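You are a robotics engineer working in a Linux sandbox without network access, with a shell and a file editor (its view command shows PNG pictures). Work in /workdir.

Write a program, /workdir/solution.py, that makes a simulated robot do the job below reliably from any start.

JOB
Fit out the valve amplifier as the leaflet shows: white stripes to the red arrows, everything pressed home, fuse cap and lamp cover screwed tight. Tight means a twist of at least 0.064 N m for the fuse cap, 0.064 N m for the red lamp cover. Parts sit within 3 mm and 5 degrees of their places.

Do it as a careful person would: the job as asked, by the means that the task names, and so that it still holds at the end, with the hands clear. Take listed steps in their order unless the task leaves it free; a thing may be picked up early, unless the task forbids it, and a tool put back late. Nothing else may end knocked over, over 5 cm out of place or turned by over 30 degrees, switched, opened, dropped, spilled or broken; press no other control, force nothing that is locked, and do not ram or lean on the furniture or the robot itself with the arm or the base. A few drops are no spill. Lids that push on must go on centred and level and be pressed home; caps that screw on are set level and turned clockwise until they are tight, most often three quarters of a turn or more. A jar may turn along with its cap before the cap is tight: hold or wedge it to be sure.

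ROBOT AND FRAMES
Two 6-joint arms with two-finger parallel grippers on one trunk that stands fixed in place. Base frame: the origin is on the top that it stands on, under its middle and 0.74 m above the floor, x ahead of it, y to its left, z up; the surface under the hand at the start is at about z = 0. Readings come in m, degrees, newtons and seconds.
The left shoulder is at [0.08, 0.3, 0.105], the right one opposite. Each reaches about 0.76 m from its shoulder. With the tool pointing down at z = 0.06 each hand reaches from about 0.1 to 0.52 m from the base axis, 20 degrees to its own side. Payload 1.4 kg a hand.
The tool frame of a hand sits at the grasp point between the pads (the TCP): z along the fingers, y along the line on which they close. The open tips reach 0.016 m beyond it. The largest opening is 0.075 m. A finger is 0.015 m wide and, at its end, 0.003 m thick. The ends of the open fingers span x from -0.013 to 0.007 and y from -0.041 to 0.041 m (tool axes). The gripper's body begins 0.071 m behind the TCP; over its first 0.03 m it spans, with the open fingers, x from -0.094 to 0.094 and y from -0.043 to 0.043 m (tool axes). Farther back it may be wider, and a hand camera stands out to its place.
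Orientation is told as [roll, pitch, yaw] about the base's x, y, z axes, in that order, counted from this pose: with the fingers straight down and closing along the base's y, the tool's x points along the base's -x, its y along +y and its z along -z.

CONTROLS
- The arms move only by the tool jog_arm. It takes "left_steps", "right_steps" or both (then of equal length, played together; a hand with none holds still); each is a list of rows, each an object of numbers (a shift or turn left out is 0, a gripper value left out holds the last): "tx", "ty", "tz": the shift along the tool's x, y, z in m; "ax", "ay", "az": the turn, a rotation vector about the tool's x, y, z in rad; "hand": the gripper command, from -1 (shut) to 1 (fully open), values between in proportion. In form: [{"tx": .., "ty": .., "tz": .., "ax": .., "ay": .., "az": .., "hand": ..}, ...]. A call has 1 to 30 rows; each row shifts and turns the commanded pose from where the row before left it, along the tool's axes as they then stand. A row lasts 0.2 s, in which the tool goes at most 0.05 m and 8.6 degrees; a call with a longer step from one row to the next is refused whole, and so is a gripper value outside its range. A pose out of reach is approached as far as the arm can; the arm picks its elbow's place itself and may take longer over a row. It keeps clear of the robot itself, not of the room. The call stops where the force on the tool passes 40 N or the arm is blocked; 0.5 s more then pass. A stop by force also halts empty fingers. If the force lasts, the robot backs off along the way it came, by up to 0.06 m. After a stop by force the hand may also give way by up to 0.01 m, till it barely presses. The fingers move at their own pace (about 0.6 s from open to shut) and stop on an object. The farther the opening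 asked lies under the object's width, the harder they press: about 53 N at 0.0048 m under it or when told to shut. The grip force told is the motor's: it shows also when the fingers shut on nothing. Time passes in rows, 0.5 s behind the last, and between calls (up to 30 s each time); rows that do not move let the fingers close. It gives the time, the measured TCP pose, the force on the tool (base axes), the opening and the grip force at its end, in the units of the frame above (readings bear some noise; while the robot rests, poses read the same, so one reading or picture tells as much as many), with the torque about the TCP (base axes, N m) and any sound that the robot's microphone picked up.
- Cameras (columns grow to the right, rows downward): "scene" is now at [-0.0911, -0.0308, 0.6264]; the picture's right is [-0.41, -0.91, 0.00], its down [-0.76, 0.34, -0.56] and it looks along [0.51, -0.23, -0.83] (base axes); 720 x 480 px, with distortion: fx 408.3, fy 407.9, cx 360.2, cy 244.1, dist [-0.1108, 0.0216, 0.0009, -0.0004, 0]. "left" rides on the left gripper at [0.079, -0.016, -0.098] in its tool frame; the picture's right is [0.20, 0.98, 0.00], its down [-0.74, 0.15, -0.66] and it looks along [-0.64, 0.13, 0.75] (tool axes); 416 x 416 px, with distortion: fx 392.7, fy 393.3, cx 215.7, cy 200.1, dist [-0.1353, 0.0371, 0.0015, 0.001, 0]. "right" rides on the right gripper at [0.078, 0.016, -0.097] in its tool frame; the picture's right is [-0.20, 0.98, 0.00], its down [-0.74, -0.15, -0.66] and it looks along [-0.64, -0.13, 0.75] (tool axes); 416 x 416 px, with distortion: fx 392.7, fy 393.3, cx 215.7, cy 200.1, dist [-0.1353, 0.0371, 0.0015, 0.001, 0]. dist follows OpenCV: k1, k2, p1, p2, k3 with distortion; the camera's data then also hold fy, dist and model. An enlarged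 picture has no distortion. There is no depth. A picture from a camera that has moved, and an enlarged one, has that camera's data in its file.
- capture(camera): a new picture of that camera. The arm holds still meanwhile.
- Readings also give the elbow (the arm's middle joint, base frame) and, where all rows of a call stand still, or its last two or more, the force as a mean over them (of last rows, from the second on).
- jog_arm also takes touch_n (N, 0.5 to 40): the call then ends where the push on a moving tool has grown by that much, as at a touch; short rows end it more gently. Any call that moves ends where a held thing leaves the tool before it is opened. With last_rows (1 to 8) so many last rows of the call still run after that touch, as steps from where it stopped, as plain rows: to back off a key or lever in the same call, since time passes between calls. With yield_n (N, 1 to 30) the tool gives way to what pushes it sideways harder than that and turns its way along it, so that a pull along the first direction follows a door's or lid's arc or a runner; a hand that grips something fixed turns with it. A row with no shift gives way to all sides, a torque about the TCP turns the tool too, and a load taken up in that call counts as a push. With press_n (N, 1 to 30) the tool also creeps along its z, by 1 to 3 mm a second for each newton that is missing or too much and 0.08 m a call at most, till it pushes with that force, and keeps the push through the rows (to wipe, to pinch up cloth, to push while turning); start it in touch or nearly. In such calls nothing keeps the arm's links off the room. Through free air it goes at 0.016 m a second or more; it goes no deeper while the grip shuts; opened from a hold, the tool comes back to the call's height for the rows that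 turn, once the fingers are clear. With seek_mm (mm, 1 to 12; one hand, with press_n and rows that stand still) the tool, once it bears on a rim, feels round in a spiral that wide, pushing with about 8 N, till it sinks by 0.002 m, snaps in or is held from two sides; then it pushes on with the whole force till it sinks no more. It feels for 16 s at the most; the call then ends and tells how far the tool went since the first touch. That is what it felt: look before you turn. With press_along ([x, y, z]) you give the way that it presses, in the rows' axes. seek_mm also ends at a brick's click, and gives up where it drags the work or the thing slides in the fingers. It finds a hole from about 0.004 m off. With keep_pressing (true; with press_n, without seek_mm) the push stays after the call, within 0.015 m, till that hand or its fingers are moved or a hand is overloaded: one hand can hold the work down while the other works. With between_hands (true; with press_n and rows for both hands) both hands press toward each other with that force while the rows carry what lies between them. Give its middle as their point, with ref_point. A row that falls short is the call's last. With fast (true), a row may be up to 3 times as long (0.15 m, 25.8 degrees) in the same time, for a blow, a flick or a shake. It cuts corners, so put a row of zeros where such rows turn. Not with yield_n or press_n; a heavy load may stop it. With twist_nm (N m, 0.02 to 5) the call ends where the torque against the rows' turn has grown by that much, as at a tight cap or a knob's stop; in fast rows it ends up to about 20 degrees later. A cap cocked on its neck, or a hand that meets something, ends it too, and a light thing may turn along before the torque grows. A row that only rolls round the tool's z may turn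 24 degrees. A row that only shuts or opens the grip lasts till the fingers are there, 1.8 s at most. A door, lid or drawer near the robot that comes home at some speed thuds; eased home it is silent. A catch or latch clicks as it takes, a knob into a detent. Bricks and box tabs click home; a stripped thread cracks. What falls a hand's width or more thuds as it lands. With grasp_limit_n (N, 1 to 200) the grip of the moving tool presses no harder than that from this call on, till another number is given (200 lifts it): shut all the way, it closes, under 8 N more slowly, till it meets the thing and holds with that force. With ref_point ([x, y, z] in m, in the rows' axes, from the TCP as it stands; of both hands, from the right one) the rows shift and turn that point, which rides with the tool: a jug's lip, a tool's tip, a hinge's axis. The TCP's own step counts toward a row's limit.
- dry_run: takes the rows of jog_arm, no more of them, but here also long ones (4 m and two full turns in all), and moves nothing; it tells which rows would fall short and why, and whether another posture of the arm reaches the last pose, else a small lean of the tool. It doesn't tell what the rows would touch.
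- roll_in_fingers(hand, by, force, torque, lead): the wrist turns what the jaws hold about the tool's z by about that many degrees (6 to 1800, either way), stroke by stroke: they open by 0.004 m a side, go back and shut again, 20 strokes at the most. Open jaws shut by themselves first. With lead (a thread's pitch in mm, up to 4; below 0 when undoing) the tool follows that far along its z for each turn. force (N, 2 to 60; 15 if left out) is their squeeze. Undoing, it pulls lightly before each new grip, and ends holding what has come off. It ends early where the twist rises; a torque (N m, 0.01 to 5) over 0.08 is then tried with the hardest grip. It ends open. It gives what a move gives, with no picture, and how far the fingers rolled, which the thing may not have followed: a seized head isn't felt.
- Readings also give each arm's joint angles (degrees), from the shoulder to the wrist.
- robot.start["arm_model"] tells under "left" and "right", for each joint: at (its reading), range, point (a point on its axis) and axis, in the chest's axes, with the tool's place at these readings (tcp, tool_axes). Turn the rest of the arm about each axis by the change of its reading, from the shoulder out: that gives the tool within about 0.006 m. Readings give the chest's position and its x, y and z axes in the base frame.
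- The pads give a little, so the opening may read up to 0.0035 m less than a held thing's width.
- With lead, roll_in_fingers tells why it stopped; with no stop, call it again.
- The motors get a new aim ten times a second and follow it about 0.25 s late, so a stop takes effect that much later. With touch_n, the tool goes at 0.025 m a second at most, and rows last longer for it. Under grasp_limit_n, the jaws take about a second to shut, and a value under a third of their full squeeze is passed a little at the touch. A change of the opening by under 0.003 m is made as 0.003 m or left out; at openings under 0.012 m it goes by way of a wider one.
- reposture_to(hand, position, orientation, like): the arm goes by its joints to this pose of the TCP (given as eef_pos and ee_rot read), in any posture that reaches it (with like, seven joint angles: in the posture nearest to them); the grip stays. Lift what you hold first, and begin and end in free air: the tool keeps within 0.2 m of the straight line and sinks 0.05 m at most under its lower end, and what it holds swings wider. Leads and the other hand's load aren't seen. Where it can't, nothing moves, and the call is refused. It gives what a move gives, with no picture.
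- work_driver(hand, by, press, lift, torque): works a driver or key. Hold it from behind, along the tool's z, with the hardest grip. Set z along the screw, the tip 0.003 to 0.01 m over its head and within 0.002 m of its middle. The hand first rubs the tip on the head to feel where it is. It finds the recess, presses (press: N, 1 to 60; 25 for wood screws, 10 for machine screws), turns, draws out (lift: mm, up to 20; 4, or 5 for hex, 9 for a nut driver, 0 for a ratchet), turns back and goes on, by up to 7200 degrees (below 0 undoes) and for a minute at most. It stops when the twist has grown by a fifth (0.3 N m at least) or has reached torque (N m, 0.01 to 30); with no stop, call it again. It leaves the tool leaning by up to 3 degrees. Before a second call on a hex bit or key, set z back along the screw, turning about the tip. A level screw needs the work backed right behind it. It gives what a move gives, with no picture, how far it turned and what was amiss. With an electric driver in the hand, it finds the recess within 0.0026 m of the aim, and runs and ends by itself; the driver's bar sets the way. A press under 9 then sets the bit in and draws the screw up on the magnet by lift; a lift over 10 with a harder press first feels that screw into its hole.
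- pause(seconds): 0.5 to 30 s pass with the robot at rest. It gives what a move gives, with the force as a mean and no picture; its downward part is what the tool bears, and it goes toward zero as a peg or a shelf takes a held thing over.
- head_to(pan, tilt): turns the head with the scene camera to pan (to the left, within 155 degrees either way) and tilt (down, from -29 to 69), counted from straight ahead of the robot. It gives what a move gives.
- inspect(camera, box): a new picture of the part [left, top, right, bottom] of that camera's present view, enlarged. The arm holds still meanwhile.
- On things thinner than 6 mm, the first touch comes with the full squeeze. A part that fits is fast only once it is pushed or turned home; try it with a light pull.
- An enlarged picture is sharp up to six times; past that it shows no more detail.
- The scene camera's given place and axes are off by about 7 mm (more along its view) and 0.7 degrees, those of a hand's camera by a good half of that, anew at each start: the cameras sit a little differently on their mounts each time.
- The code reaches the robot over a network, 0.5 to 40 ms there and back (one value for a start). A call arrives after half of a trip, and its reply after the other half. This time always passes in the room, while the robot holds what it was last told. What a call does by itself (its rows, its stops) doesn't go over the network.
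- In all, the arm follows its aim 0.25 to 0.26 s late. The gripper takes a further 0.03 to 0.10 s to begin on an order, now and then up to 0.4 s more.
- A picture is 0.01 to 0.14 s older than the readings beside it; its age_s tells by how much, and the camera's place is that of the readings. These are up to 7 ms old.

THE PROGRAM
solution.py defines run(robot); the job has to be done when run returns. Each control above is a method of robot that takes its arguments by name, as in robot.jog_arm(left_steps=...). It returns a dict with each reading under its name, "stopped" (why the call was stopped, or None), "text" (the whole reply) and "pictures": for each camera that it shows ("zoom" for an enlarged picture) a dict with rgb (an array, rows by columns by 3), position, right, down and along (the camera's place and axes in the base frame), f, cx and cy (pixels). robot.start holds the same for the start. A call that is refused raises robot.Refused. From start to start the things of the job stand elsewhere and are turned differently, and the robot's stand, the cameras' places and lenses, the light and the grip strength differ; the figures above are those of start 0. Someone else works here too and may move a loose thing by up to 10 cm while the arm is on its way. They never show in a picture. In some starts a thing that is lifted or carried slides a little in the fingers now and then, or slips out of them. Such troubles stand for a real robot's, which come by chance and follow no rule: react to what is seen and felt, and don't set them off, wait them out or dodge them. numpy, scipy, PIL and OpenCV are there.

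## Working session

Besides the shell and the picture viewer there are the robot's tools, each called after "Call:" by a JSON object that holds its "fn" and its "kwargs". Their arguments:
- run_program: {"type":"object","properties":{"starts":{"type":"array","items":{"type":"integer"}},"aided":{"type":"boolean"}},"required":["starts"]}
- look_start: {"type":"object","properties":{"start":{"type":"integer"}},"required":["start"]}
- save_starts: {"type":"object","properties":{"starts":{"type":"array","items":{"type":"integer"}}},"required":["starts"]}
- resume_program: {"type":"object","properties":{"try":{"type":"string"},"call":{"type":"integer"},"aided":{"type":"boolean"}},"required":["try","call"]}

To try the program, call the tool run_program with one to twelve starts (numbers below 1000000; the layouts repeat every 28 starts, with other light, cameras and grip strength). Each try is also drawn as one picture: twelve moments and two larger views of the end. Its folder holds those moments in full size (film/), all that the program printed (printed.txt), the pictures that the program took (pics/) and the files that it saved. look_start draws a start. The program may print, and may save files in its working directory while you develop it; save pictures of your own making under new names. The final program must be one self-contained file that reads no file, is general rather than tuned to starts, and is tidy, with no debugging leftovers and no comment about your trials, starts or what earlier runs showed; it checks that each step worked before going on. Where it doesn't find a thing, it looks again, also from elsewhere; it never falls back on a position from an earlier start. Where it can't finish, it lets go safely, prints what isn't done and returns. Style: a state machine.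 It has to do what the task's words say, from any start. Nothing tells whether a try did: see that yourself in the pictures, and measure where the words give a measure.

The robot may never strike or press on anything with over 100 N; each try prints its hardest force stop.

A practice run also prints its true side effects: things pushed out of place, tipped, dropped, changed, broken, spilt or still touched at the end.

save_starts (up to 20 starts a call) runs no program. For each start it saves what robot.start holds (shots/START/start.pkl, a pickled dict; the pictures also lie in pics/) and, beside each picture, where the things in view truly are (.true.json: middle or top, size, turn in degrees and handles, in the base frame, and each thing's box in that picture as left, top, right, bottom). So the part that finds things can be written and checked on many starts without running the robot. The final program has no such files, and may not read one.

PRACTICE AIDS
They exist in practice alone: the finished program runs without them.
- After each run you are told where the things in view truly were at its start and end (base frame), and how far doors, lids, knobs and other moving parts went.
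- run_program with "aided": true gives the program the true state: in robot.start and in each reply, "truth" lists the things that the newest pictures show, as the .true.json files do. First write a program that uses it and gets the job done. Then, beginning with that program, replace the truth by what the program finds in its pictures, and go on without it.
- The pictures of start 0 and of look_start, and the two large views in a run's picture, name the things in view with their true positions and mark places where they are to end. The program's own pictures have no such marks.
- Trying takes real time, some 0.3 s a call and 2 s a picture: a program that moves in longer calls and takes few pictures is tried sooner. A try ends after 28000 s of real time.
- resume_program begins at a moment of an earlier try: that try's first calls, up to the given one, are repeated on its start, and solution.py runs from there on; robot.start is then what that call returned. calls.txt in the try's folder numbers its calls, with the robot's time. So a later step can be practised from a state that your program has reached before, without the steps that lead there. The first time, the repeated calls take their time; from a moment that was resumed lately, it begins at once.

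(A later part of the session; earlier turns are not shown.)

```bash
cd /workdir; cat src/85_hands.py
```

```text
# ----------------------------------------------------------------------------
# Taking parts, putting them down and fitting them
# ----------------------------------------------------------------------------

SCREWING_SQUEEZE, TIGHT_TWIST, THREAD_ANGLE = 40.0, 0.17, 3.1 * 360 * DEG
LIGHT_PUSH, PUSHES_IN_HAND, PUSHES_ON_TOP = 2.0, (9, 18, 23), (18, 25, 30, 34)
TRIES_ASIDE = (0.0, 0.0, 0.6, -0.6, 0.0)


class Hands:
    """The work of the hand that holds a part."""

    def __init__(self, rig, bench, arms, eyes):
        self.rig, self.bench, self.arms, self.eyes = rig, bench, arms, eyes
        self.opening, self.width = FULL_OPENING, 0.0

    def settle_at(self, tool):
        """Glides to a pose; where the arm comes to rest too far off it, it draws back a little and comes again, better aimed."""
        rig, side, aside = self.rig, self.arms.side, 0 * UP
        lead, back = rig.lead_toward(side, tool), 0.008 * unit(rig.tool(side)[:3, 3] - tool[:3, 3])
        rig.glide(side, tool, 0.06, lead)
        for _ in range(3):
            miss = rig.tool(side)[:3, 3] - tool[:3, 3]
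            aside = np.clip(aside - miss / 2, -0.004, 0.004)
            joints = joints_for(side, shifted(tool, aside + np.outer((1, 1, 0.4, 0), back)))
            if np.linalg.norm(miss) < 0.002 or np.isnan(joints).any():
                return
            rig.jog(side, joints + np.outer((0, 0, 1, 1), lead))

    def ease_to(self, tool):
        self.rig.glide(self.arms.side, tool, 0.04, self.rig.lead_toward(self.arms.side, tool))

    def come_to(self, pick):
        """Brings the open hand from just short of a hold into it."""
        rig, side = self.rig, pick.side
        self.opening = pick.opening
        if abs(rig.aim[side] - pick.opening) > 0.002:
            rig.set_fingers(side, pick.opening)
        rig.glide(side, shifted(pick.tool, 0.7 * pick.way))
        self.settle_at(pick.tool)

    def take(self, part, pick):
        rig, arms, side = self.rig, self.arms, pick.side
        self.come_to(pick)
        rig.set_fingers(side, 0.0)
        grip, height = pinched(part.kind, inverse(rig.tool(side)) @ part.frame)
        self.width = rig.width(side)
        narrowest = 2 * part.kind.radius_at(height + np.array([-0.006, 0.006])).min() - 0.0037
        if not max(narrowest, 0.6 * part.kind.radius) < self.width < pick.opening - 0.003:
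            raise Mistaken(f"the fingers did not close on the {part.kind.name}")
        arms.held, arms.grip, part.handled, rig.heard = part, grip, True, ""

    def holds(self):
        return self.arms.held is not None and self.rig.width(self.arms.side) > 0.6 * self.width

    def make_sure_of_hold(self):
        if not self.holds():
            raise Trouble(f"the {self.arms.held.kind.name} has slipped out of the fingers")

    def foot(self):
        return apply(self.rig.tool(self.arms.side), self.arms.grip[:3, 3])

    def push(self, force):
        return self.rig.push(self.arms.side, self.arms.grip[:3, 3], force)

    def lift(self, straight):
        """Draws the part straight up by so much, or else takes the best way into the clear; it is let go if it is stuck."""
        rig, side, part, start = self.rig, self.arms.side, self.arms.held, self.foot()[2]
        tool = rig.tool(side)
        way = straight * UP if straight else way_off(rig.calibration, self.arms.router(side, self.width), tool, HOVER)[0]
        rig.glide(side, shifted(tool, way), 0.06)
        if self.foot()[2] < start + straight - 0.012 and self.push(-PUSHES_IN_HAND[-1]) < start + 0.006:
            self.arms.follow()
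            self.let_go()
            raise Stuck(f"the {part.kind.name} is stuck")
        self.arms.follow()
        self.make_sure_of_hold()
        part.seat = None

    def let_go(self):
        rig, arms, part = self.rig, self.arms, self.arms.held
        rig.ease(arms.side)
        rig.set_fingers(arms.side, self.opening)
        arms.held = None
        self.back_off(part)

    def back_off(self, part):
        rig, side = self.rig, self.arms.side
        tool = rig.tool(side)
        way, _ = way_from(rig.calibration, self.bench, part, side, self.opening, tool)
        rig.glide(side, shifted(tool, way))

    def put_back(self, pick):
        """Returns what the hand holds to where it was taken."""
        if np.linalg.norm(self.rig.tool(pick.side)[:3, 3] - pick.tool[:3, 3]) > 0.05:
            self.arms.travel(pick.side, joints_for(pick.side, shifted(pick.tool, pick.way)))
        self.ease_to(pick.tool)
        self.arms.follow()
        self.let_go()

    def lookouts(self, place, frame):
        """Tool poses from which to aim at a place: right over it, or first drawn back if the part would hide it."""
        arms, calibration = self.arms, self.rig.calibration
        over = shifted(frame, place.lift * UP) @ inverse(arms.grip)
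        if isinstance(place, (Hole, Seat)) and over[2, 0] > 0.45:
            tools = shifted(over, np.array([[0.0], [0.02]]) * UP - (0.026 + arms.held.kind.radius) * unit(over[:3, 0] * (1, 1, 0)))
            yield from tools[room_for(calibration, arms.router(arms.side, self.width), tools) > 0.005][:1]
        yield over

    def aim(self, place, frame, level=None):
        """Looks at the held part and its place; returns the pose in which it is to end there."""
        bench, part, foot = self.bench, self.arms.held, frame[:3, 3]
        self.make_sure_of_hold()
        if isinstance(place, Rest):
            sight = self.eyes.look_in_hand(level=level)
            if isinstance(place, Hole):
                self.eyes.find_rack(sight, 0.002 if level is None else 0.004)
                self.arms.follow()
                foot = bench.hole_near(foot)
        else:
            post = np.array([*foot[:2], DECK_Z])
            sight = self.eyes.look_in_hand(post + 0.01 * np.vstack([circle(4), 2.5 * UP]), level)
            if place.holder:
                foot = foot + self.eyes.find_holder(sight, place.holder, post) - post
        keyed = isinstance(place, Seat) and part.kind.stripe
        return along_axis(frame[:3, 2], foot, (frame if keyed else part.frame)[:3, 0])

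    def line_up(self, place, frame):
        """Moves the part until it shows right over its place; returns the pose in which it is to end."""
        rig, arms = self.rig, self.arms
        for _ in range(3):
            frame = self.aim(place, frame)
            column = shifted(frame @ inverse(arms.grip), np.linspace(place.lift, 0, 4)[:, None] * UP)
            step = step_between(rig.tool(arms.side), column[0])
            room = room_for(rig.calibration, empty_hand(arms.side, self.width, self.bench.obstacles([arms.held])), column)
            if room.min() < -0.0015 or np.linalg.norm(step[3:]) > 30 * DEG:
                raise Trouble(f"the {arms.held.kind.name} sits too differently in the fingers")
            if np.linalg.norm(step[:3]) < 0.005 and np.linalg.norm(step[3:]) < 5 * DEG:
                break
            rig.glide(arms.side, column[0], lead=rig.lead_toward(arms.side, column[0]))
        return frame

    def tool_at(self, frame, height):
        """The tool's pose with the part over its own, and its foot so high."""
        return shifted(frame, (height - frame[2, 3]) * UP) @ inverse(self.arms.grip)

    def lower_in(self, place, frame, slack):
        """Lowers the part past each ledge from a hover just over it, stirring it where it is held up; returns whether it is down.

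        What goes over something is always stirred on the last ledge, as that is too low to be told by the height alone.
        The heights that count as past a ledge are raised by the slack.
        """
        rig, arms = self.rig, self.arms
        for ledge, floor in zip(place.ledges, [*np.add(place.ledges[1:], 0.004), frame[2, 3]]):
            descent = Descent(rig, arms.side, arms.grip[:3, 3], self.tool_at(frame, ledge + 0.004))
            descent.hover_at(descent.target, place.play / 2)
            height, past = descent.feel_down(ledge, floor), np.clip(floor + 0.002, ledge - 0.005, ledge - 0.002) + slack
            for anyway in (ledge == place.ledges[-1] < place.rim, False):
                if (anyway or height > past) and not rig.latches():
                    height = self.stir(frame, height, 0.001 + 3 * place.play)
            if height > past or rig.latches():
                return rig.latches() != 0
        return True

    def stir(self, frame, height, radius):
        """Draws the foot to and fro through its place in ever new directions, under a light push; returns how high it then is."""
        side, foot, middle = self.arms.side, self.arms.grip[:3, 3], self.tool_at(frame, height)
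        ways = np.repeat(circle(16)[7 * np.arange(9) % 16], 3, axis=0) * np.resize([0.4, 1, 1], 27)[:, None]
        self.rig.jog(side, [bent(side, joints_for(side, shifted(middle, radius * way)), foot, LIGHT_PUSH * (0.5 * way - 1.5 * UP))
                            for way in [*ways, 0 * UP]])
        return self.push(4 * LIGHT_PUSH)

    def slanted(self, place, frame, way, tilt, along, height):
        """The tool's pose with the part leaning by a share of the slant, and its foot so far along a way and so high."""
        turn = Rotation.from_rotvec(tilt * np.copysign(place.slant, place.slide) * np.cross(UP, way)).as_matrix()
        return pose(turn @ frame[:3, :3], np.append(frame[:2, 3], height) + along * way) @ inverse(self.arms.grip)

    def slides(self, place, frame):
        """The ways along which the arm has room to slide the part in; best are those in the arm's own plane."""
        arms, reach = self.arms, abs(place.slide)
        across = link_frames(arms.side, joints_for(arms.side, self.tool_at(frame, place.rim)))[0][:3, 1]
        router = empty_hand(arms.side, self.width, self.bench.obstacles([arms.held]))
        for line in (np.cross(UP, across), across) if reach else ():
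            ways = [way for way in (line, -line) if room_for(self.rig.calibration, router, np.array(
                [self.slanted(place, frame, way, 1, along, place.rim + up) for along, up in ((-reach, 0.015), (reach / 2, -0.003))])).min() > 0.002]
            if ways:
                return ways
        return []

    def slide_in(self, place, frame, way):
        """Draws the leaning part over the rim until its edge catches in the hole, and rights it; returns whether it is in."""
        rig, side, foot, reach = self.rig, self.arms.side, self.arms.grip[:3, 3], abs(place.slide)

        def posture(tilt, along, height, force=0 * UP):
            return bent(side, joints_for(side, self.slanted(place, frame, way, tilt, along * reach, height)), foot, force)

        top = place.rim + 0.003 + 1.5 * reach * np.sin(place.slant)
        rig.jog(side, [posture(0, 0, top + 0.003), posture(0.5, -0.5, top + 0.005)])
        descent = Descent(rig, side, foot, self.slanted(place, frame, way, 1, -reach, top))
        descent.hover_at(descent.target, reach / 3)
        rig.jog(side, descent.lead + [posture(1, -1, (top + place.rim) / 2), posture(1, -1, place.rim - 0.001),
                                      posture(1, -1, place.rim - 0.001, -LIGHT_PUSH / 2 * UP)])
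        touch = min(self.foot()[2], place.rim + 0.002) - 0.001
        drawing = [posture(1, 1.4 * share - 1, touch, LIGHT_PUSH * (share * way - UP)) for share in (0.25, 0.5, 0.75, 1)]
        righting = [posture(tilt, 0.4, touch - 0.002 * (1 - tilt), LIGHT_PUSH * (way - UP)) for tilt in (0.8, 0.6, 0.4, 0.2, 0, 0)]
        rig.jog(side, descent.lead * (1, 0, 0, 0, 1, 1) + (drawing + righting))
        height = self.push(2 * LIGHT_PUSH)
        if height > max(touch - 0.0028, place.rim - 0.005):
            return False
        rig.glide(side, shifted(rig.tool(side), min(frame[2, 3] - height - 0.001, -0.002) * UP), 0.025)
        down, offset = max(touch - 0.0055, frame[2, 3] + 0.003), self.foot() - frame[:3, 3]
        return self.foot()[2] < down or self.stir(shifted(frame, offset), self.foot()[2], 0.002) < down

    def touch_rim(self, place, frame):
        """Sets the part down on the rim beside the hole, to learn how high its foot is; returns whether it has met the rim."""
        rig, side = self.rig, self.arms.side
        beside_hole = shifted(frame, 2 * place.slide * unit(rig.tool(side)[:3, 1] * (1, 1, 0)))
        descent = Descent(rig, side, self.arms.grip[:3, 3], self.tool_at(beside_hole, place.rim + 0.008))
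        descent.hover_at(descent.target, 0.001)
        return descent.feel_down(place.rim, place.rim - 0.011) > place.rim - 0.008

    def feed_in(self, place, frame):
        """Gets the part into its place in light touches, with a new look after each miss; returns its pose there."""
        self.rig.heard = ""
        for attempt, aside in enumerate(TRIES_ASIDE):
            ways = self.slides(place, frame)
            if ways:
                way = ways[attempt % len(ways)]
                is_down = self.slide_in(place, shifted(frame, aside * place.slide * np.cross(UP, ways[0])), way)
            else:
                is_down = self.lower_in(place, frame, 0.0007 * attempt * (self.arms.held.kind in SCREWED))
            if is_down and (isinstance(place, Hole) or np.linalg.norm((self.foot() - frame[:3, 3])[:2]) < 0.007):
                return frame
            level = next((ledge for ledge in place.ledges if abs(min(self.foot()[2], place.rim) - ledge) < 0.004), None)
            if level is None and ways:
                self.lift(place.rim + 0.012 - self.foot()[2])
                level = place.rim if self.touch_rim(place, frame) else None
            if level is None:
                self.lift(place.rim + 0.012 - self.foot()[2])
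            frame = self.aim(place, frame, level)
        raise Trouble(f"the {self.arms.held.kind.name} does not go in")

    def put_down(self, rest, frame):
        arms, part = self.arms, self.arms.held
        if isinstance(rest, Hole):
            frame = self.feed_in(rest, self.line_up(rest, frame))
        else:
            try:
                frame = self.line_up(rest, frame)
            except Mistaken:
                part.handled = part.oriented = False
            self.ease_to(shifted(frame, -0.0015 * UP) @ inverse(arms.grip))
        self.make_sure_of_hold()
        arms.follow()
        part.move_to(frame[:3, 3], frame[:3, 2])
        part.examined = part.handled and frame[2, 2] > 0.99
        self.let_go()

    def press_home(self, seat):
        """Pushes the part till it snaps in, as hard as fingers and wrist allow; or lightly to its level, if it does not snap."""
        rig, arms = self.rig, self.arms
        if seat.snaps:
            for force in np.unique(np.minimum(PUSHES_IN_HAND, rig.most_push(arms.side, arms.grip[:3, 3]))):
                if not rig.latches():
                    self.push(force)
            if rig.popped():
                raise Trouble(f"the {seat.kind.name} has loosened what is under it")
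        elif not any(self.foot()[2] < seat.level + 0.002 or self.push(force) < seat.level + 0.003 for force in (5, 10)):
            raise Trouble(f"the {seat.kind.name} does not go home")

    def insert(self, seat, frame):
        part = self.arms.held
        frame = self.line_up(seat, frame)
        if part.kind.stripe and not part.stripe_seen:
            raise Trouble(f"the stripe of the {part.kind.name} does not show")
        frame = self.feed_in(seat, frame)
        part.seat = seat
        self.press_home(seat)
        part.frame = frame
        self.let_go()
        part.frame = shifted(frame, -seat.drop * UP)

    def press_on_top(self, part, pick):
        """Pushes a part that is in its seat with the fingertips, ever harder, till it snaps."""
        rig, side, tips = self.rig, pick.side, TIP_Z * UP
        rig.heard, self.opening, above = "", pick.opening, shifted(pick.tool, 0.006 * UP)
        rig.glide(side, shifted(above, 0.007 * UP))
        descent = Descent(rig, side, tips, above)
        descent.hover_at(above, 0.001)
        descent.sink(0.009)
        is_there = rig.push(side, tips, 9) > part.point(part.kind.length)[2] - 0.007
        for force in PUSHES_ON_TOP:
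            if is_there and rig.latches() < 1:
                rig.push(side, tips, force)
        rig.ease(side)
        rig.glide(side, shifted(rig.tool(side), 0.008 * UP))
        self.back_off(part)
        if not is_there:
            raise Mistaken(f"no {part.kind.name} is under the fingertips")

    def twist_after(self, side, postures):
        """Turns what the fingers hold; returns the torque that this takes, which is endless where they skid round it."""
        try:
            self.rig.jog(side, postures, fast=True)
        except Trouble:
            if "left the tool" in str(self.rig.reply["stopped"]):
                return np.inf
            raise
        return self.rig.twist(side)

    def screw_tight(self, part, pick, arc):
        """Turns a cap clockwise in strokes along an arc of tool poses, till its thread is used up and it is tight twice running.

        The twist that counts as tight is the one asked for and the friction of the wrist on top. Returns whether it came to that.
        """
        rig, side = self.rig, pick.side
        ahead, back = joints_for(side, shifted(arc, -0.003 * UP)), joints_for(side, arc)
        self.come_to(pick)
        turned, twists, stretches = 0.0, [], np.array_split(np.arange(len(arc))[::-2][::-1], 1 + len(arc) // 12)
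        while turned < 2 * THREAD_ANGLE:
            rig.set_fingers(side, 0.0, SCREWING_SQUEEZE)
            if rig.width(side) < 0.0135:
                raise Mistaken(f"no {part.kind.name} is between the fingers")
            twists.append(max([self.twist_after(side, ahead[rows]) for rows in stretches]))
            turned += (len(arc) - 1) * ARC_STEP
            rig.set_fingers(side, pick.opening)
            if turned > THREAD_ANGLE and min(twists[-2:]) > TIGHT_TWIST:
                self.back_off(part)
                return True
            rig.jog(side, np.concatenate([back[::-3], back[[0, 0]]]), fast=True)
        return False
```

```bash
cd /workdir; cat src/65_edges.py; cat src/30_rig.py
```

```text
# ----------------------------------------------------------------------------
# Measuring a part exactly by its edges
# ----------------------------------------------------------------------------

@dataclass
class Contour:
    """What shows as edges: rims, the sides of opaque and of clear stretches, and bends where they form the outline.

    All are (height, radius) in mm; a bend is given as its number in the first opaque stretch.
    """

    opaque: list
    rims: list
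    clear: tuple = ()
    bends: tuple = ()

    def edges(self, eye, spacing):
        """Points on the edges that show from a place in the part's frame, and the ways in which the edges run."""
        eye, points, runs = eye / MM, [], []
        for line in (*self.opaque, *self.clear):
            for (z0, r0), (z1, r1) in zip(line, line[1:]):
                slope = (r1 - r0) / (z1 - z0)
                cosine = (r0 + slope * (eye[2] - z0)) / np.hypot(*eye[:2])
                count = round((z1 - z0) * np.hypot(*unit(eye - z0 * UP)[:2]) / spacing / (1 + (line in self.clear)))
                for angle in heading(eye) + np.array([1, -1]) * np.arccos(cosine) if abs(cosine) < 1 else ():
                    out, rise = np.array([np.cos(angle), np.sin(angle), 0]), (np.arange(count)[:, None] + 0.5) / max(count, 1) * (z1 - z0)
                    points.append((r0 + slope * rise) * out + (z0 + rise) * UP)
                    runs.append(np.tile(unit(slope * out + UP), (count, 1)))
        for (z, radius), bend in [(rim, 0) for rim in self.rims] + [(self.opaque[0][bend], bend) for bend in self.bends]:
            ring = circle(int(5 * radius / spacing))
            if bend:
                below, above = (ring @ eye - radius - (r - radius) / (h - z) * (eye[2] - z) for h, r in self.opaque[0][bend - 1:bend + 2:2])
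                ring = ring[below * above < 0]
            points.append(radius * ring + z * UP)
            runs.append(np.cross(UP, ring))
        points, runs = np.concatenate(points), np.concatenate(runs)
        rays, shows = eye - points, np.ones(len(points), bool)
        nearest = -np.sum(points[:, :2] * rays[:, :2], 1) / np.sum(rays[:, :2] ** 2, 1)
        for heights, radii in map(np.transpose, self.opaque):
            levels = np.clip(heights, heights[0] + 0.01, heights[-1] - 0.01)
            shares = np.column_stack([nearest, (levels - points[:, 2:]) / (rays[:, 2:] + 1e-9)])
            x, y, z = np.moveaxis(points[:, None] + shares[..., None] * rays[:, None], -1, 0)
            shows &= ~np.any((shares > 0) & (np.hypot(x, y) < np.interp(z, heights, radii, 0, 0) - 0.1), 1)
        return points[shows] * MM, runs[shows]


def valve_contour(base_top, micas, getter, glass):
    base, discs = [(14, 12.7), (15, 14.3), (base_top, 14.3)], [[(z - 0.3, 10.7), (z + 0.3, 10.7)] for z in micas]
    return Contour([base, *discs, getter], base + [getter[0]] + [(z, 10.7) for z in micas], [[(base_top, 12.8)] + glass])


CONTOURS = {
    TALL: valve_contour(32.4, (43.4, 80.5), [(92.8, 14), (97.4, 10.8), (99.4, 4)],
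                        [(37, 16), (89.9, 15.9), (94.8, 14.3), (98.5, 9), (100, 3)]),
    RECTIFIER: valve_contour(36.5, (48, 92), [(104.2, 12), (108.7, 10.7), (111, 3)],
                             [(43.4, 14), (76.8, 19.3), (88, 16.5), (94.6, 13.1), (104, 12.8), (109, 10.8)]),
    SHORT: valve_contour(32.4, (44, 57.2), [(72, 10.3), (73.8, 7.5), (75.2, 3)], [(36.6, 13.7), (67.2, 13.8), (71.3, 12), (74.2, 7.7), (76, 3)]),
    CAPACITOR: Contour([[(14, 12.7), (15, 14.3), (28, 14.3)], [(28, 15.7), (29, 16.9), (80.3, 16.9), (82, 14.6)]],
                       [(14, 12.7), (15, 14.3), (28, 15.7), (29, 16.9), (82, 14.6), (82, 13.5)]),
    SHIELD: Contour([[(0, 17.6), (7.3, 17.6), (9, 17.15), (67.9, 17.15), (70, 15.2)]],
                    [(0, 17.6), (0, 16.4), (67.9, 17.15), (70, 15.2), (70, 7.5)]),
    KNOB: Contour([[(0, 11.65), (3, 11.65)], [(3, 10.2), (16.2, 9.1), (17, 8.15)]], [(0, 11.65), (3, 11.65), (17, 8.15)]),
    COVER: Contour([[(0, 10.05), (11.8, 10.05), (12.6, 9.15), (20, 8.65), (24, 5.8), (25.6, 0.5)]], [(0, 10), (0, 7)], bends=(1, 3, 4)),
    CAP: Contour([[(0, 10.05), (16, 10.05), (18, 8.6)]], [(0, 10.05), (18, 8.6)]),
    BULB: Contour([[(0, 4.45), (14, 4.45)], [(14, 4.55), (22.5, 4.75), (26, 3.3)]], [(0, 4.45), (14, 4.55), (26, 3.3)]),
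    FUSE: Contour([[(0, 3.15), (6, 3.15)], [(6, 2.95), (26, 2.95)], [(26, 3.15), (32, 3.15)]], [(0, 3.15), (6, 3.15), (26, 3.15), (32, 3.15)]),
    FUSE_IN_STAND: Contour([[(0, 9), (11.7, 9)], [(12, 2.95), (26, 2.95)], [(26, 3.15), (32, 3.15)]], [(0, 9), (11.7, 9), (26, 3.15), (32, 3.15)]),
    FUSE_POST: Contour([[(0, 9.5), (19.1, 9.5)], [(20, 6.55), (25.2, 6.55)]], [(19.1, 9.5), (20, 6.55), (25.2, 6.55), (25.2, 3.3)]),
    SOCKET: Contour([[(0, 16.05), (3.5, 16.05)]], [(3.5, 16.05)]),
    SHAFT: Contour([[(3, 3), (14, 3)]], [(3, 3), (14, 3)]),
    LAMP_POST: Contour([[(0, 9.5), (7, 9.5)], [(7, 6.6), (13, 6.6)]], [(6.8, 9.5), (13, 6.6), (13.5, 5.3)]),
}


def edges_across(sight, pixels, normals, reach):
    """For each pixel, how far off along its normal the strongest edges lie, and how clear they are."""
    steps, along = np.arange(-int(reach) - 3, int(reach) + 4), normals[:, ::-1] * (1, -1)
    lines = np.mean([sight.rgb(pixels[:, None] + steps[:, None] * normals[:, None] + side * along[:, None]) for side in (-1.2, 0, 1.2)], 0)
    slope = np.linalg.norm(lines[:, 2:] - lines[:, :-2], axis=-1)
    before, here, after = slope[:, :-2], slope[:, 1:-1], slope[:, 2:]
    clear = np.where((here > before) & (here >= after), np.tanh((here / np.sqrt(lines[:, 2:-2].mean(-1) + 10)) ** 2 / 3), 0)
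    places = steps[2:-2] + 0.5 * (before - after) / np.minimum(before - 2 * here + after, -1e-6)
    best = np.argsort(-clear * np.exp(-0.5 * (steps[2:-2] / reach) ** 2), axis=1)[:, :6]
    return np.take_along_axis(places, best, 1), np.take_along_axis(clear, best, 1)


def fit_edges(sight, kind, frame, pivot, moves):
    """Fits a part to the edges in a picture; returns its frame and the share of its edges that are met.

    The moves are shifts and turns about the pivot by which it may well be off.
    """
    picture, total, scale = sight.picture, np.zeros(len(moves)), sight.picture.scale_at(pivot)
    fine, chance = max(0.00015 / scale, 0.6), np.random.default_rng(0)

    def moved(offsets):
        return pose(place=pivot) @ from_step(offsets @ moves) @ pose(place=-pivot) @ frame

    for doubt in (1.0, 0.15):
        now = moved(total)
        local, runs = CONTOURS[kind].edges(apply(inverse(now), sight.eye), max(kind.radius / MM / 14, 0.4))
        points = apply(now, local)
        shows = sight.sees(points)
        if shows.sum() < 20:
            return frame, 0.0
        points, runs = points[shows], runs[shows] @ now[:3, :3].T
        pixels = picture.project(points)
        normals = unit(picture.project(points + 1e-4 * runs) - pixels)[:, ::-1] * (1, -1)
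        shifts = moves[:, None, :3] + np.cross(moves[:, None, 3:], points - pivot)
        effects = np.sum((picture.project(points + 0.01 * shifts) - pixels) * normals, -1) / 0.01
        spread = doubt * np.percentile(np.linalg.norm(effects, axis=0), 80)
        places, clear = edges_across(sight, pixels, normals, 2.5 * spread + 3 * fine)
        offsets = doubt * chance.normal(size=(int(50 * doubt), len(moves))) * np.linspace(0, 1.5, int(50 * doubt))[:, None]
        for width in np.geomspace(max(0.4 * spread, 1.5 * fine), fine, 10):
            votes = clear * np.exp(-0.5 * ((places - (offsets @ effects)[..., None]) / width) ** 2)
            weights = votes / (votes.sum(-1, keepdims=True) + 0.2) * 25 / len(points) / width ** 2
            normal = np.einsum("mn,in,jn->mij", weights.sum(-1), effects, effects) + np.eye(len(moves))
            offsets = np.linalg.solve(normal, ((weights * places).sum(-1) @ effects.T - total)[..., None])[..., 0]
        met = votes.max(-1).mean(1)
        best = np.argmax(met - 0.005 * np.sum((offsets + total) ** 2, 1))
        total = total + offsets[best]
    return moved(total), float(met[best]) * min(shows.mean() / 0.3, 1)


def fit_near(sight, kind, frame, pivot, moves, starts, judge=lambda *fit: fit):
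    """The best fit from the frame itself and from some starts, which are given as multiples of the moves."""
    fits = []
    for offsets in [np.zeros(len(moves)), *starts]:
        step = offsets @ moves
        start = pose(place=pivot) @ from_step(step) @ pose(place=-pivot) @ frame
        fitted, met = judge(*fit_edges(sight, kind, start, pivot + step[:3], moves))
        fits.append((met - 0.03 * offsets.any(), fitted, met))
    return max(fits, key=lambda fit: fit[0])[1:]


def fit_tipped(sight, kind, frame):
    """Fits a small part that stands about there, but may be cocked on something."""
    ways, middle, axis = circle(8), apply(frame, kind.length / 2 * UP), np.sign(frame[2, 2]) * UP
    moves, starts = np.diag([0.002, 0.002, 0.0015, 5 * DEG, 5 * DEG, 0]), np.hstack([1.5 * ways + 0.8 * UP, 4.6 * np.cross(UP, ways)])
    frame, _ = fit_near(sight, kind, along_axis(axis, middle - kind.length / 2 * axis), middle, moves, starts)
    return fit_edges(sight, kind, frame, middle, moves)


def end_on(sight, part, reach):
    """The moves that show if a camera looks along a long part from close by, which are mostly those across its view; else None."""
    ray = unit(part.middle - sight.eye)
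    if part.kind.length > 0.05 and abs(ray @ part.frame[:3, 2]) > END_ON and sight.picture.scale_at(part.middle) < 0.0005:
        return np.array([reach, reach, 0.4 * reach, 1 * DEG, 1 * DEG, 0])[:, None] * np.kron(np.eye(2), along_axis(ray, ray)[:3, :3].T)
    return None


def base_share(sight, kind, frame):
    """How much a valve's base has its own colour, as far as it is in view."""
    if not kind.stripe:
        return 1.0
    points = apply(frame, np.linspace(*kind.stripe, 4)[:, None, None] * MM * UP + 0.0143 * circle(24))
    shows = sight.sees(points) & (circle(24) @ frame[:3, :3].T @ unit(sight.eye - points.mean((0, 1))) > 0.4)
    shares = sight.share(sight.picture.project(points), COLOURS.index(kind.look[3][2]))
    return (shares[shows].sum() + 3) / (shows.sum() + 3)


def refit(sight, bench, part, reach=0.003):
    """Fits a resting part anew, in each way of resting that is still in question; returns how surely it shows."""
    kind, fits = FUSE_IN_STAND if part.in_stand else part.kind, []
    across = end_on(sight, part, reach) if part.examined else None
    starts = [bench.rested(part, way) for way in ((1,) if part.oriented or part.stands or across is not None else (1, -1))]
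    if kind in STANDERS and not part.handled and not part.stands or part.is_tipped and not part.seat:
        starts.append(bench.stood(kind, part.middle))
    for foot, axis in starts:
        start, stands = along_axis(axis, foot), abs(axis[2]) > 0.8
        moves = np.diag([reach, reach, 0.0015, 1 * DEG, 1 * DEG, 0 if stands else reach / kind.length]) if across is None else across
        frame, met = fit_near(sight, kind, start, part.middle, moves, 1.8 * circle(4) @ np.eye(3, 6))
        if (part.examined or stands > part.stands) and met < part.kind.least:
            wider = fit_near(sight, kind, start, part.middle, moves, 3.6 * circle(10) @ np.eye(3, 6))[0]
            wider, better = fit_edges(sight, kind, wider, part.middle, moves)
            frame, met = (wider, better) if better > met + 0.03 else (frame, met)
        if stands and kind.length < 0.03 and sight.picture.camera != "scene" and 0.2 < met < kind.least + 0.1:
            tipped, better = fit_tipped(sight, kind, start)
            frame, met = (tipped, better) if better > max(met + 0.15, kind.least + 0.1) else (frame, met)
        met *= 1 if part.examined else min(base_share(sight, kind, frame) / 0.3, 1)
        fits.append((met + 0.05 * stands, met, frame))
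    fits.sort(key=lambda fit: -fit[0])
    _, met, frame = fits[0]
    if met > DOUBTFUL * part.kind.least:
        part.move_to(frame[:3, 3], frame[:3, 2])
        part.oriented |= met > part.kind.least and (len(fits) > 1 and met - fits[1][1] > 0.12 or part.stands)
        study(sight, part)
    return met


def pinched(kind, grip):
    """How a part sits in the tool's frame once the pads have centred it and squared it up, and the height at which they hold it."""
    foot, axis = grip[:3, 3], grip[:3, 2].copy()
    crosswise = abs(axis[1]) < 0.6
    height = np.clip((np.array([0, 0, TIP_Z - 0.005]) - foot) @ axis, 0, kind.length) if crosswise else kind.length / 2
    pinch = (foot + height * axis) * (1, 0, 1)
    axis = unit(axis * (1, not crosswise, 1))
    return along_axis(axis, pinch - height * axis, grip[:3, 0]), height


def fit_held(sight, part, tool):
    """Fits a part between the fingers: as it was, as it has slid down, or anywhere near; returns the share of its edges that are met."""
    kind, squared = part.kind, pinched(part.kind, inverse(tool) @ part.frame)
    pinch, least, skew = apply(tool @ squared[0], squared[1] * UP), DOUBTFUL * kind.least, 4 * DEG if kind.length > 0.05 else 10 * DEG
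    pads, across = tool[:3, 1], abs(unit(part.middle - sight.eye) @ part.frame[:3, 2]) > END_ON
    down = unit(pads * pads[2] - UP)
    ways = np.kron(np.eye(2), [np.cross(pads, down), pads, down])
    still = np.array([0.0008, 0.0004, 0.0008, 0.7 * DEG, 1 * DEG, 0.7 * DEG])[:, None] * ways
    slid = np.array([0.0012, 0.0005, 0.003, 1.5 * DEG, 2 * DEG, 1.5 * DEG])[:, None] * ways
    loose = np.array([0.003, 0.0005, 0.003, 1.5 * DEG, 5 * DEG, 1.5 * DEG])[:, None] * ways
    if across:
        still[3::2] = slid[3::2] = loose[3::2] = 0
        still[:3, :3] -= 0.7 * np.outer(still[:3, :3] @ part.frame[:3, 2], part.frame[:3, 2])

    def likely(frame, met):
        grip = inverse(tool) @ frame
        square, height = pinched(kind, grip)
        off = np.linalg.norm(apply(grip, height * UP) - apply(square, height * UP)) > 0.003 or grip[:3, 2] @ square[:3, 2] < np.cos(skew)
        return (part.frame, min(met, 0.6 * kind.least)) if off else (frame, met)

    frame, met = likely(*fit_edges(sight, kind, part.frame, pinch, still))
    lower, near = np.outer((1.5, 3), np.eye(6)[2]), 1.8 * np.vstack([np.eye(6)[::2], -np.eye(6)[::2]])
    far = np.array([(x, 0, z, 0, turn, 0) for x, z, turn in itertools.product((-3, 0, 3), (-3, 0, 3), (-4, 0, 4))])
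    for moves, starts, gain in ((slid, lower, 0.05), (loose, near, 0.12), (loose, far, 0.05)):
        if starts is not far or met < least:
            other, better = fit_near(sight, kind, tool @ squared[0], pinch, moves, starts, likely)
            if better > max(met + gain + 0.1 * across, least):
                frame, met = other, better
    if met > least:
        part.move_to(frame[:3, 3], frame[:3, 2])
    return met

# ----------------------------------------------------------------------------
# The robot, moved in true (calibrated) poses
# ----------------------------------------------------------------------------

FULL_OPENING = 0.075
ROW_SECONDS = 0.2
JOINT_LAG, MOST_BEND = 0.2 * DEG, 11 * DEG
STIFFNESS = np.array([85.0, 85.0, 85.0, 12.0, 12.0, 12.0])
ROW_KEYS = ("tx", "ty", "tz", "ax", "ay", "az")
ROW_LIMITS = np.array([0.049, 8.4 * DEG])


def straight_poses(start, end, count):
    """Evenly spaced poses after the start, up to the end."""
    step = step_between(start, end)
    shares = np.arange(1, count + 1)[:, None] / count
    return start @ pose(Rotation.from_rotvec(shares * step[3:]).as_matrix(), shares * step[:3])


def rows_through(poses):
    return [dict(zip(ROW_KEYS, map(float, step))) for step in step_between(np.array(poses[:-1]), np.array(poses[1:]))]


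def bent(side, joints, point, force):
    """What the soft arm has to be told, so that in this posture a point of the tool exerts that force."""
    return joints + slopes(lambda posture: apply(tool_pose(side, posture), point), joints)[1].T @ force / STIFFNESS


class Rig:
    """The arms, the head and the cameras."""

    def __init__(self, robot):
        self.robot, self.reply = robot, robot.start
        self.calibration = Calibration(robot.start)
        self.commanded = {side: read_tool(robot.start, side) for side in SIDES}
        self.lenses = {name: Picture(name, data) for name, data in robot.start["pictures"].items()}
        self.aim = {side: FULL_OPENING for side in SIDES}
        self.stopped, self.heard = set(), ""

    def call(self, control, **arguments):
        try:
            reply = getattr(self.robot, control)(**arguments)
        except self.robot.Refused as refusal:
            raise Trouble(f"{control} was refused: {refusal}") from None
        self.heard += "".join(line for line in reply["text"].splitlines() if line.startswith("heard"))
        if "left_eef_pos" in reply:
            self.reply = reply
            for side in SIDES:
                self.calibration.arm_moved(side, self.read_joints(side))
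        return reply

    def read_joints(self, side):
        joints = joints_for(side, read_tool(self.reply, side), TOLD_ROOTS)
        told = np.array(self.reply[side + "_joint angles"])[[0, 1, 3, 4, 5, 6]] * DEG
        return joints if np.all(abs(joints - told) < 1 * DEG) else told

    def joints(self, side):
        return self.calibration.true_joints(side, self.read_joints(side))

    def told_joints(self, side):
        """The true posture that the arm has been told to take."""
        return self.calibration.true_joints(side, joints_for(side, self.commanded[side], TOLD_ROOTS))

    def tool(self, side):
        return tool_pose(side, self.joints(side))

    def width(self, side):
        return self.reply[side + "_width"]

    def latches(self):
        """How many more snaps than pops have been heard."""
        return self.heard.count("snap") - self.heard.count("pop")

    def popped(self):
        return "pop" in self.heard

    def twist(self, side):
        """The torque on the tool about the upright."""
        return self.reply[side + "_ft_torque"][2]

    # Looking

    def turn_head(self, point):
        offset = point - self.lenses["scene"].told[:3, 3]
        tilt = np.arctan2(-offset[2], np.hypot(offset[0], offset[1]))
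        self.call("head_to", pan=float(np.clip(heading(offset) / DEG, -150, 150)), tilt=float(np.clip(tilt / DEG, -25, 68)))
        self.calibration.head_moved()
        return self.look("scene")

    def look(self, camera):
        picture = Picture(camera, self.call("capture", camera=camera)["pictures"][camera])
        self.calibration.locate(picture)
        self.lenses[camera] = picture
        return picture

    def lens(self, camera):
        """The camera as it stands now, for telling where things will show."""
        lens = self.lenses[camera]
        view = Picture.__new__(Picture)
        view.__dict__.update(lens.__dict__)
        if camera != "scene":
            view.told = read_tool(self.reply, camera) @ self.calibration.nominal_mount[camera]
        self.calibration.locate(view)
        return view

    def look_closely(self, camera, points, border=0.01):
        """An enlarged picture of these points, or None if they are out of view."""
        lens, points = self.lens(camera), np.reshape(points, (-1, 3))
        pixels = lens.project(points)
        if pixels.min() < -2000 or not lens.holds(pixels.mean(0), 4):
            return None
        half = (np.ptp(pixels, axis=0) / 2 + border / lens.scale_at(points.mean(0)))
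        half = np.maximum(half, lens.size / 12)
        middle = (pixels.min(0) + pixels.max(0)) / 2
        low, high = np.maximum(middle - half, 0), np.minimum(middle + half, lens.size - 1)
        if np.all(high - low > 0.8 * lens.size):
            return self.look(camera)
        reply = self.call("inspect", camera=camera, box=[int(round(v)) for v in (*low, *high)])
        picture = Picture(camera, reply["pictures"]["zoom"])
        self.calibration.locate(picture)
        return picture

    # Moving

    def jog(self, side, joints, opening=None, **options):
        """Runs through true postures, one for each row. The fingers narrow in the first row or widen in the last."""
        joints = np.reshape(joints, (-1, 6))
        if np.isnan(joints).any():
            raise Trouble("a pose is out of reach")
        anchors = np.unique(np.r_[np.arange(0, len(joints), 5), len(joints) - 1])
        errors = np.array([joints[k] - self.calibration.read_joints(side, joints[k]) for k in anchors])
        errors = np.column_stack([np.interp(np.arange(len(joints)), anchors, column) for column in errors.T])
        poses, limits = [self.commanded[side]], ROW_LIMITS * (3 if options.get("fast") else 1)
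        for target in tool_pose(side, np.clip(joints - errors, JOINT_LOW, JOINT_HIGH), TOLD_ROOTS):
            sizes = np.linalg.norm(step_between(poses[-1], target).reshape(2, 3), axis=1)
            poses += list(straight_poses(poses[-1], target, 1 + int(max(sizes / limits))))
        rows = rows_through(poses)
        if opening is not None:
            rows[0 if opening < self.aim[side] else -1]["hand"] = self.grip_command(side, opening)
        for first in range(0, len(rows), 30):
            reply = self.call("jog_arm", **{side + "_steps": rows[first:first + 30]}, **options)
            if reply["stopped"] or "out of reach" in reply["text"]:
                self.commanded[side] = read_tool(reply, side)
                self.stopped.add(side)
                if reply["stopped"]:
                    raise Trouble(f"the {side} arm has stopped: {reply['stopped']}")
                self.relax(side)
                if np.any(np.linalg.norm(step_between(self.commanded[side], poses[-1]).reshape(2, 3), axis=1) > (0.004, 3 * DEG)):
                    raise Astray(f"a pose is out of the {side} arm's reach")
                return
        self.commanded[side] = poses[-1]

    def would_reach(self, side, tool):
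        """Whether the robot lets the tool come to a pose, however near to its own body that is."""
        joints = joints_for(side, shifted(tool, 0.002 * unit(arm_root(side) * (1, 1, 0) - tool[:3, 3])))
        if np.isnan(joints).any() or own_arm_gaps(side, joints)[0] > 0.005:
            return True
        way = np.linspace(self.read_joints(side), self.calibration.read_joints(side, joints), 5)[1:]
        rows = rows_through([self.commanded[side], *tool_pose(side, way, TOLD_ROOTS)])
        return "no clear posture" not in self.call("dry_run", **{side + "_steps": rows})["text"]

    def relax(self, side):
        """After a stop, makes the pose in which the arm stands exactly its commanded one."""
        if side in self.stopped:
            self.stopped.remove(side)
            told, reply = read_tool(self.reply, side), self.reply
            self.call("reposture_to", hand=side, position=reply[side + "_eef_pos"], orientation=reply[side + "_ee_rot"])
            self.commanded[side] = told

    def grip_command(self, side, opening):
        self.aim[side] = float(np.clip(opening, 0, FULL_OPENING))
        return 2 * self.aim[side] / FULL_OPENING - 1

    def set_fingers(self, side, opening, squeeze=200.0):
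        if self.call("jog_arm", **{side + "_steps": [{"hand": self.grip_command(side, opening)}]}, grasp_limit_n=squeeze)["stopped"]:
            self.stopped.add(side)
        self.relax(side)

    def glide(self, side, target, speed=0.08, lead=0.0):
        """Moves the tool in a straight line; the lead is added to the joints to make up for their lag."""
        start = self.tool(side)
        step = step_between(start, target)
        count = int(np.ceil(max(np.linalg.norm(step[:3]) / (speed * ROW_SECONDS), np.linalg.norm(step[3:]) / (6 * DEG), 1)))
        self.jog(side, joints_for(side, straight_poses(start, target, count)) + lead)

    def lead_toward(self, side, target):
        """By how much the joints have to be told past a pose to get there."""
        return JOINT_LAG * np.clip((joints_for(side, target) - self.joints(side)) / JOINT_LAG, -1, 1)

    def push(self, side, point, force):
        """Bends the soft arm so that a point of the tool pushes straight down; returns how high the point then is."""
        told, goal = self.told_joints(side), bent(side, self.joints(side), point, -UP * force)
        try:
            self.jog(side, told + np.array([0.4, 0.75, 1, 1])[:, None] * (goal - told))
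        except Trouble:
            self.relax(side)
        return apply(self.tool(side), point)[2]

    def most_push(self, side, point):
        """The hardest such push under which the wrist does not give too much."""
        joints = self.joints(side)
        return MOST_BEND / abs(bent(side, joints, point, -UP) - joints).max()

    def ease(self, side):
        """Takes the push off the arm."""
        self.jog(side, np.linspace(self.told_joints(side), self.joints(side), 3)[1:])


class Descent:
    """Brings a point of the tool exactly over a place and lowers it from there.

    Friction leaves each joint short of its aim by a steady amount if it always comes from
    the same side, so each approach starts a little higher and learns from the one before.
    """

    def __init__(self, rig, side, point, target):
        self.rig, self.side, self.point, self.target = rig, side, point, target
        run_up = joints_for(side, shifted(target, 0.007 * UP)) - joints_for(side, target)
        self.run_up = np.copysign(np.maximum(abs(run_up), 0.7 * DEG), run_up)
        self.lead = -JOINT_LAG * np.sign(self.run_up)

    def miss(self):
        return apply(self.rig.tool(self.side), self.point) - apply(self.target, self.point)

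    def hover_at(self, target, tolerance):
        self.target, goal = target, joints_for(self.side, target)
        for _ in range(4):
            self.rig.jog(self.side, [goal + self.run_up] * 2 + [goal + share * self.run_up + self.lead for share in (0.4, 0)])
            self.lead = np.clip(self.lead + goal - self.rig.joints(self.side), -6 * JOINT_LAG, 6 * JOINT_LAG)
            if np.linalg.norm(self.miss()[:2]) < tolerance:
                return

    def sink(self, depth, speed=0.02):
        """Goes down by so much; returns how far the point has stayed above that."""
        start, self.target = self.target, shifted(self.target, -depth * UP)
        poses = straight_poses(start, self.target, int(np.ceil(max(abs(depth) / (speed * ROW_SECONDS), 1))))
        self.rig.jog(self.side, joints_for(self.side, poses) + self.lead)
        return self.miss()[2]

    def feel_down(self, rim, level):
        """Lowers the point in short steps past a rim, till it is held up or at the level; returns how high it then is."""
        for stop in np.unique(np.maximum(rim - np.r_[0.004, np.arange(0.009, 0.08, 0.01)], level - 0.001))[::-1]:
            short = self.sink(max(apply(self.target, self.point)[2] - stop, 0), 0.02 if stop > rim - 0.01 else 0.05)
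            if short > 0.0028 and self.sink(0.0025) - short > 0.0012:
                break
        return apply(self.rig.tool(self.side), self.point)[2]
```

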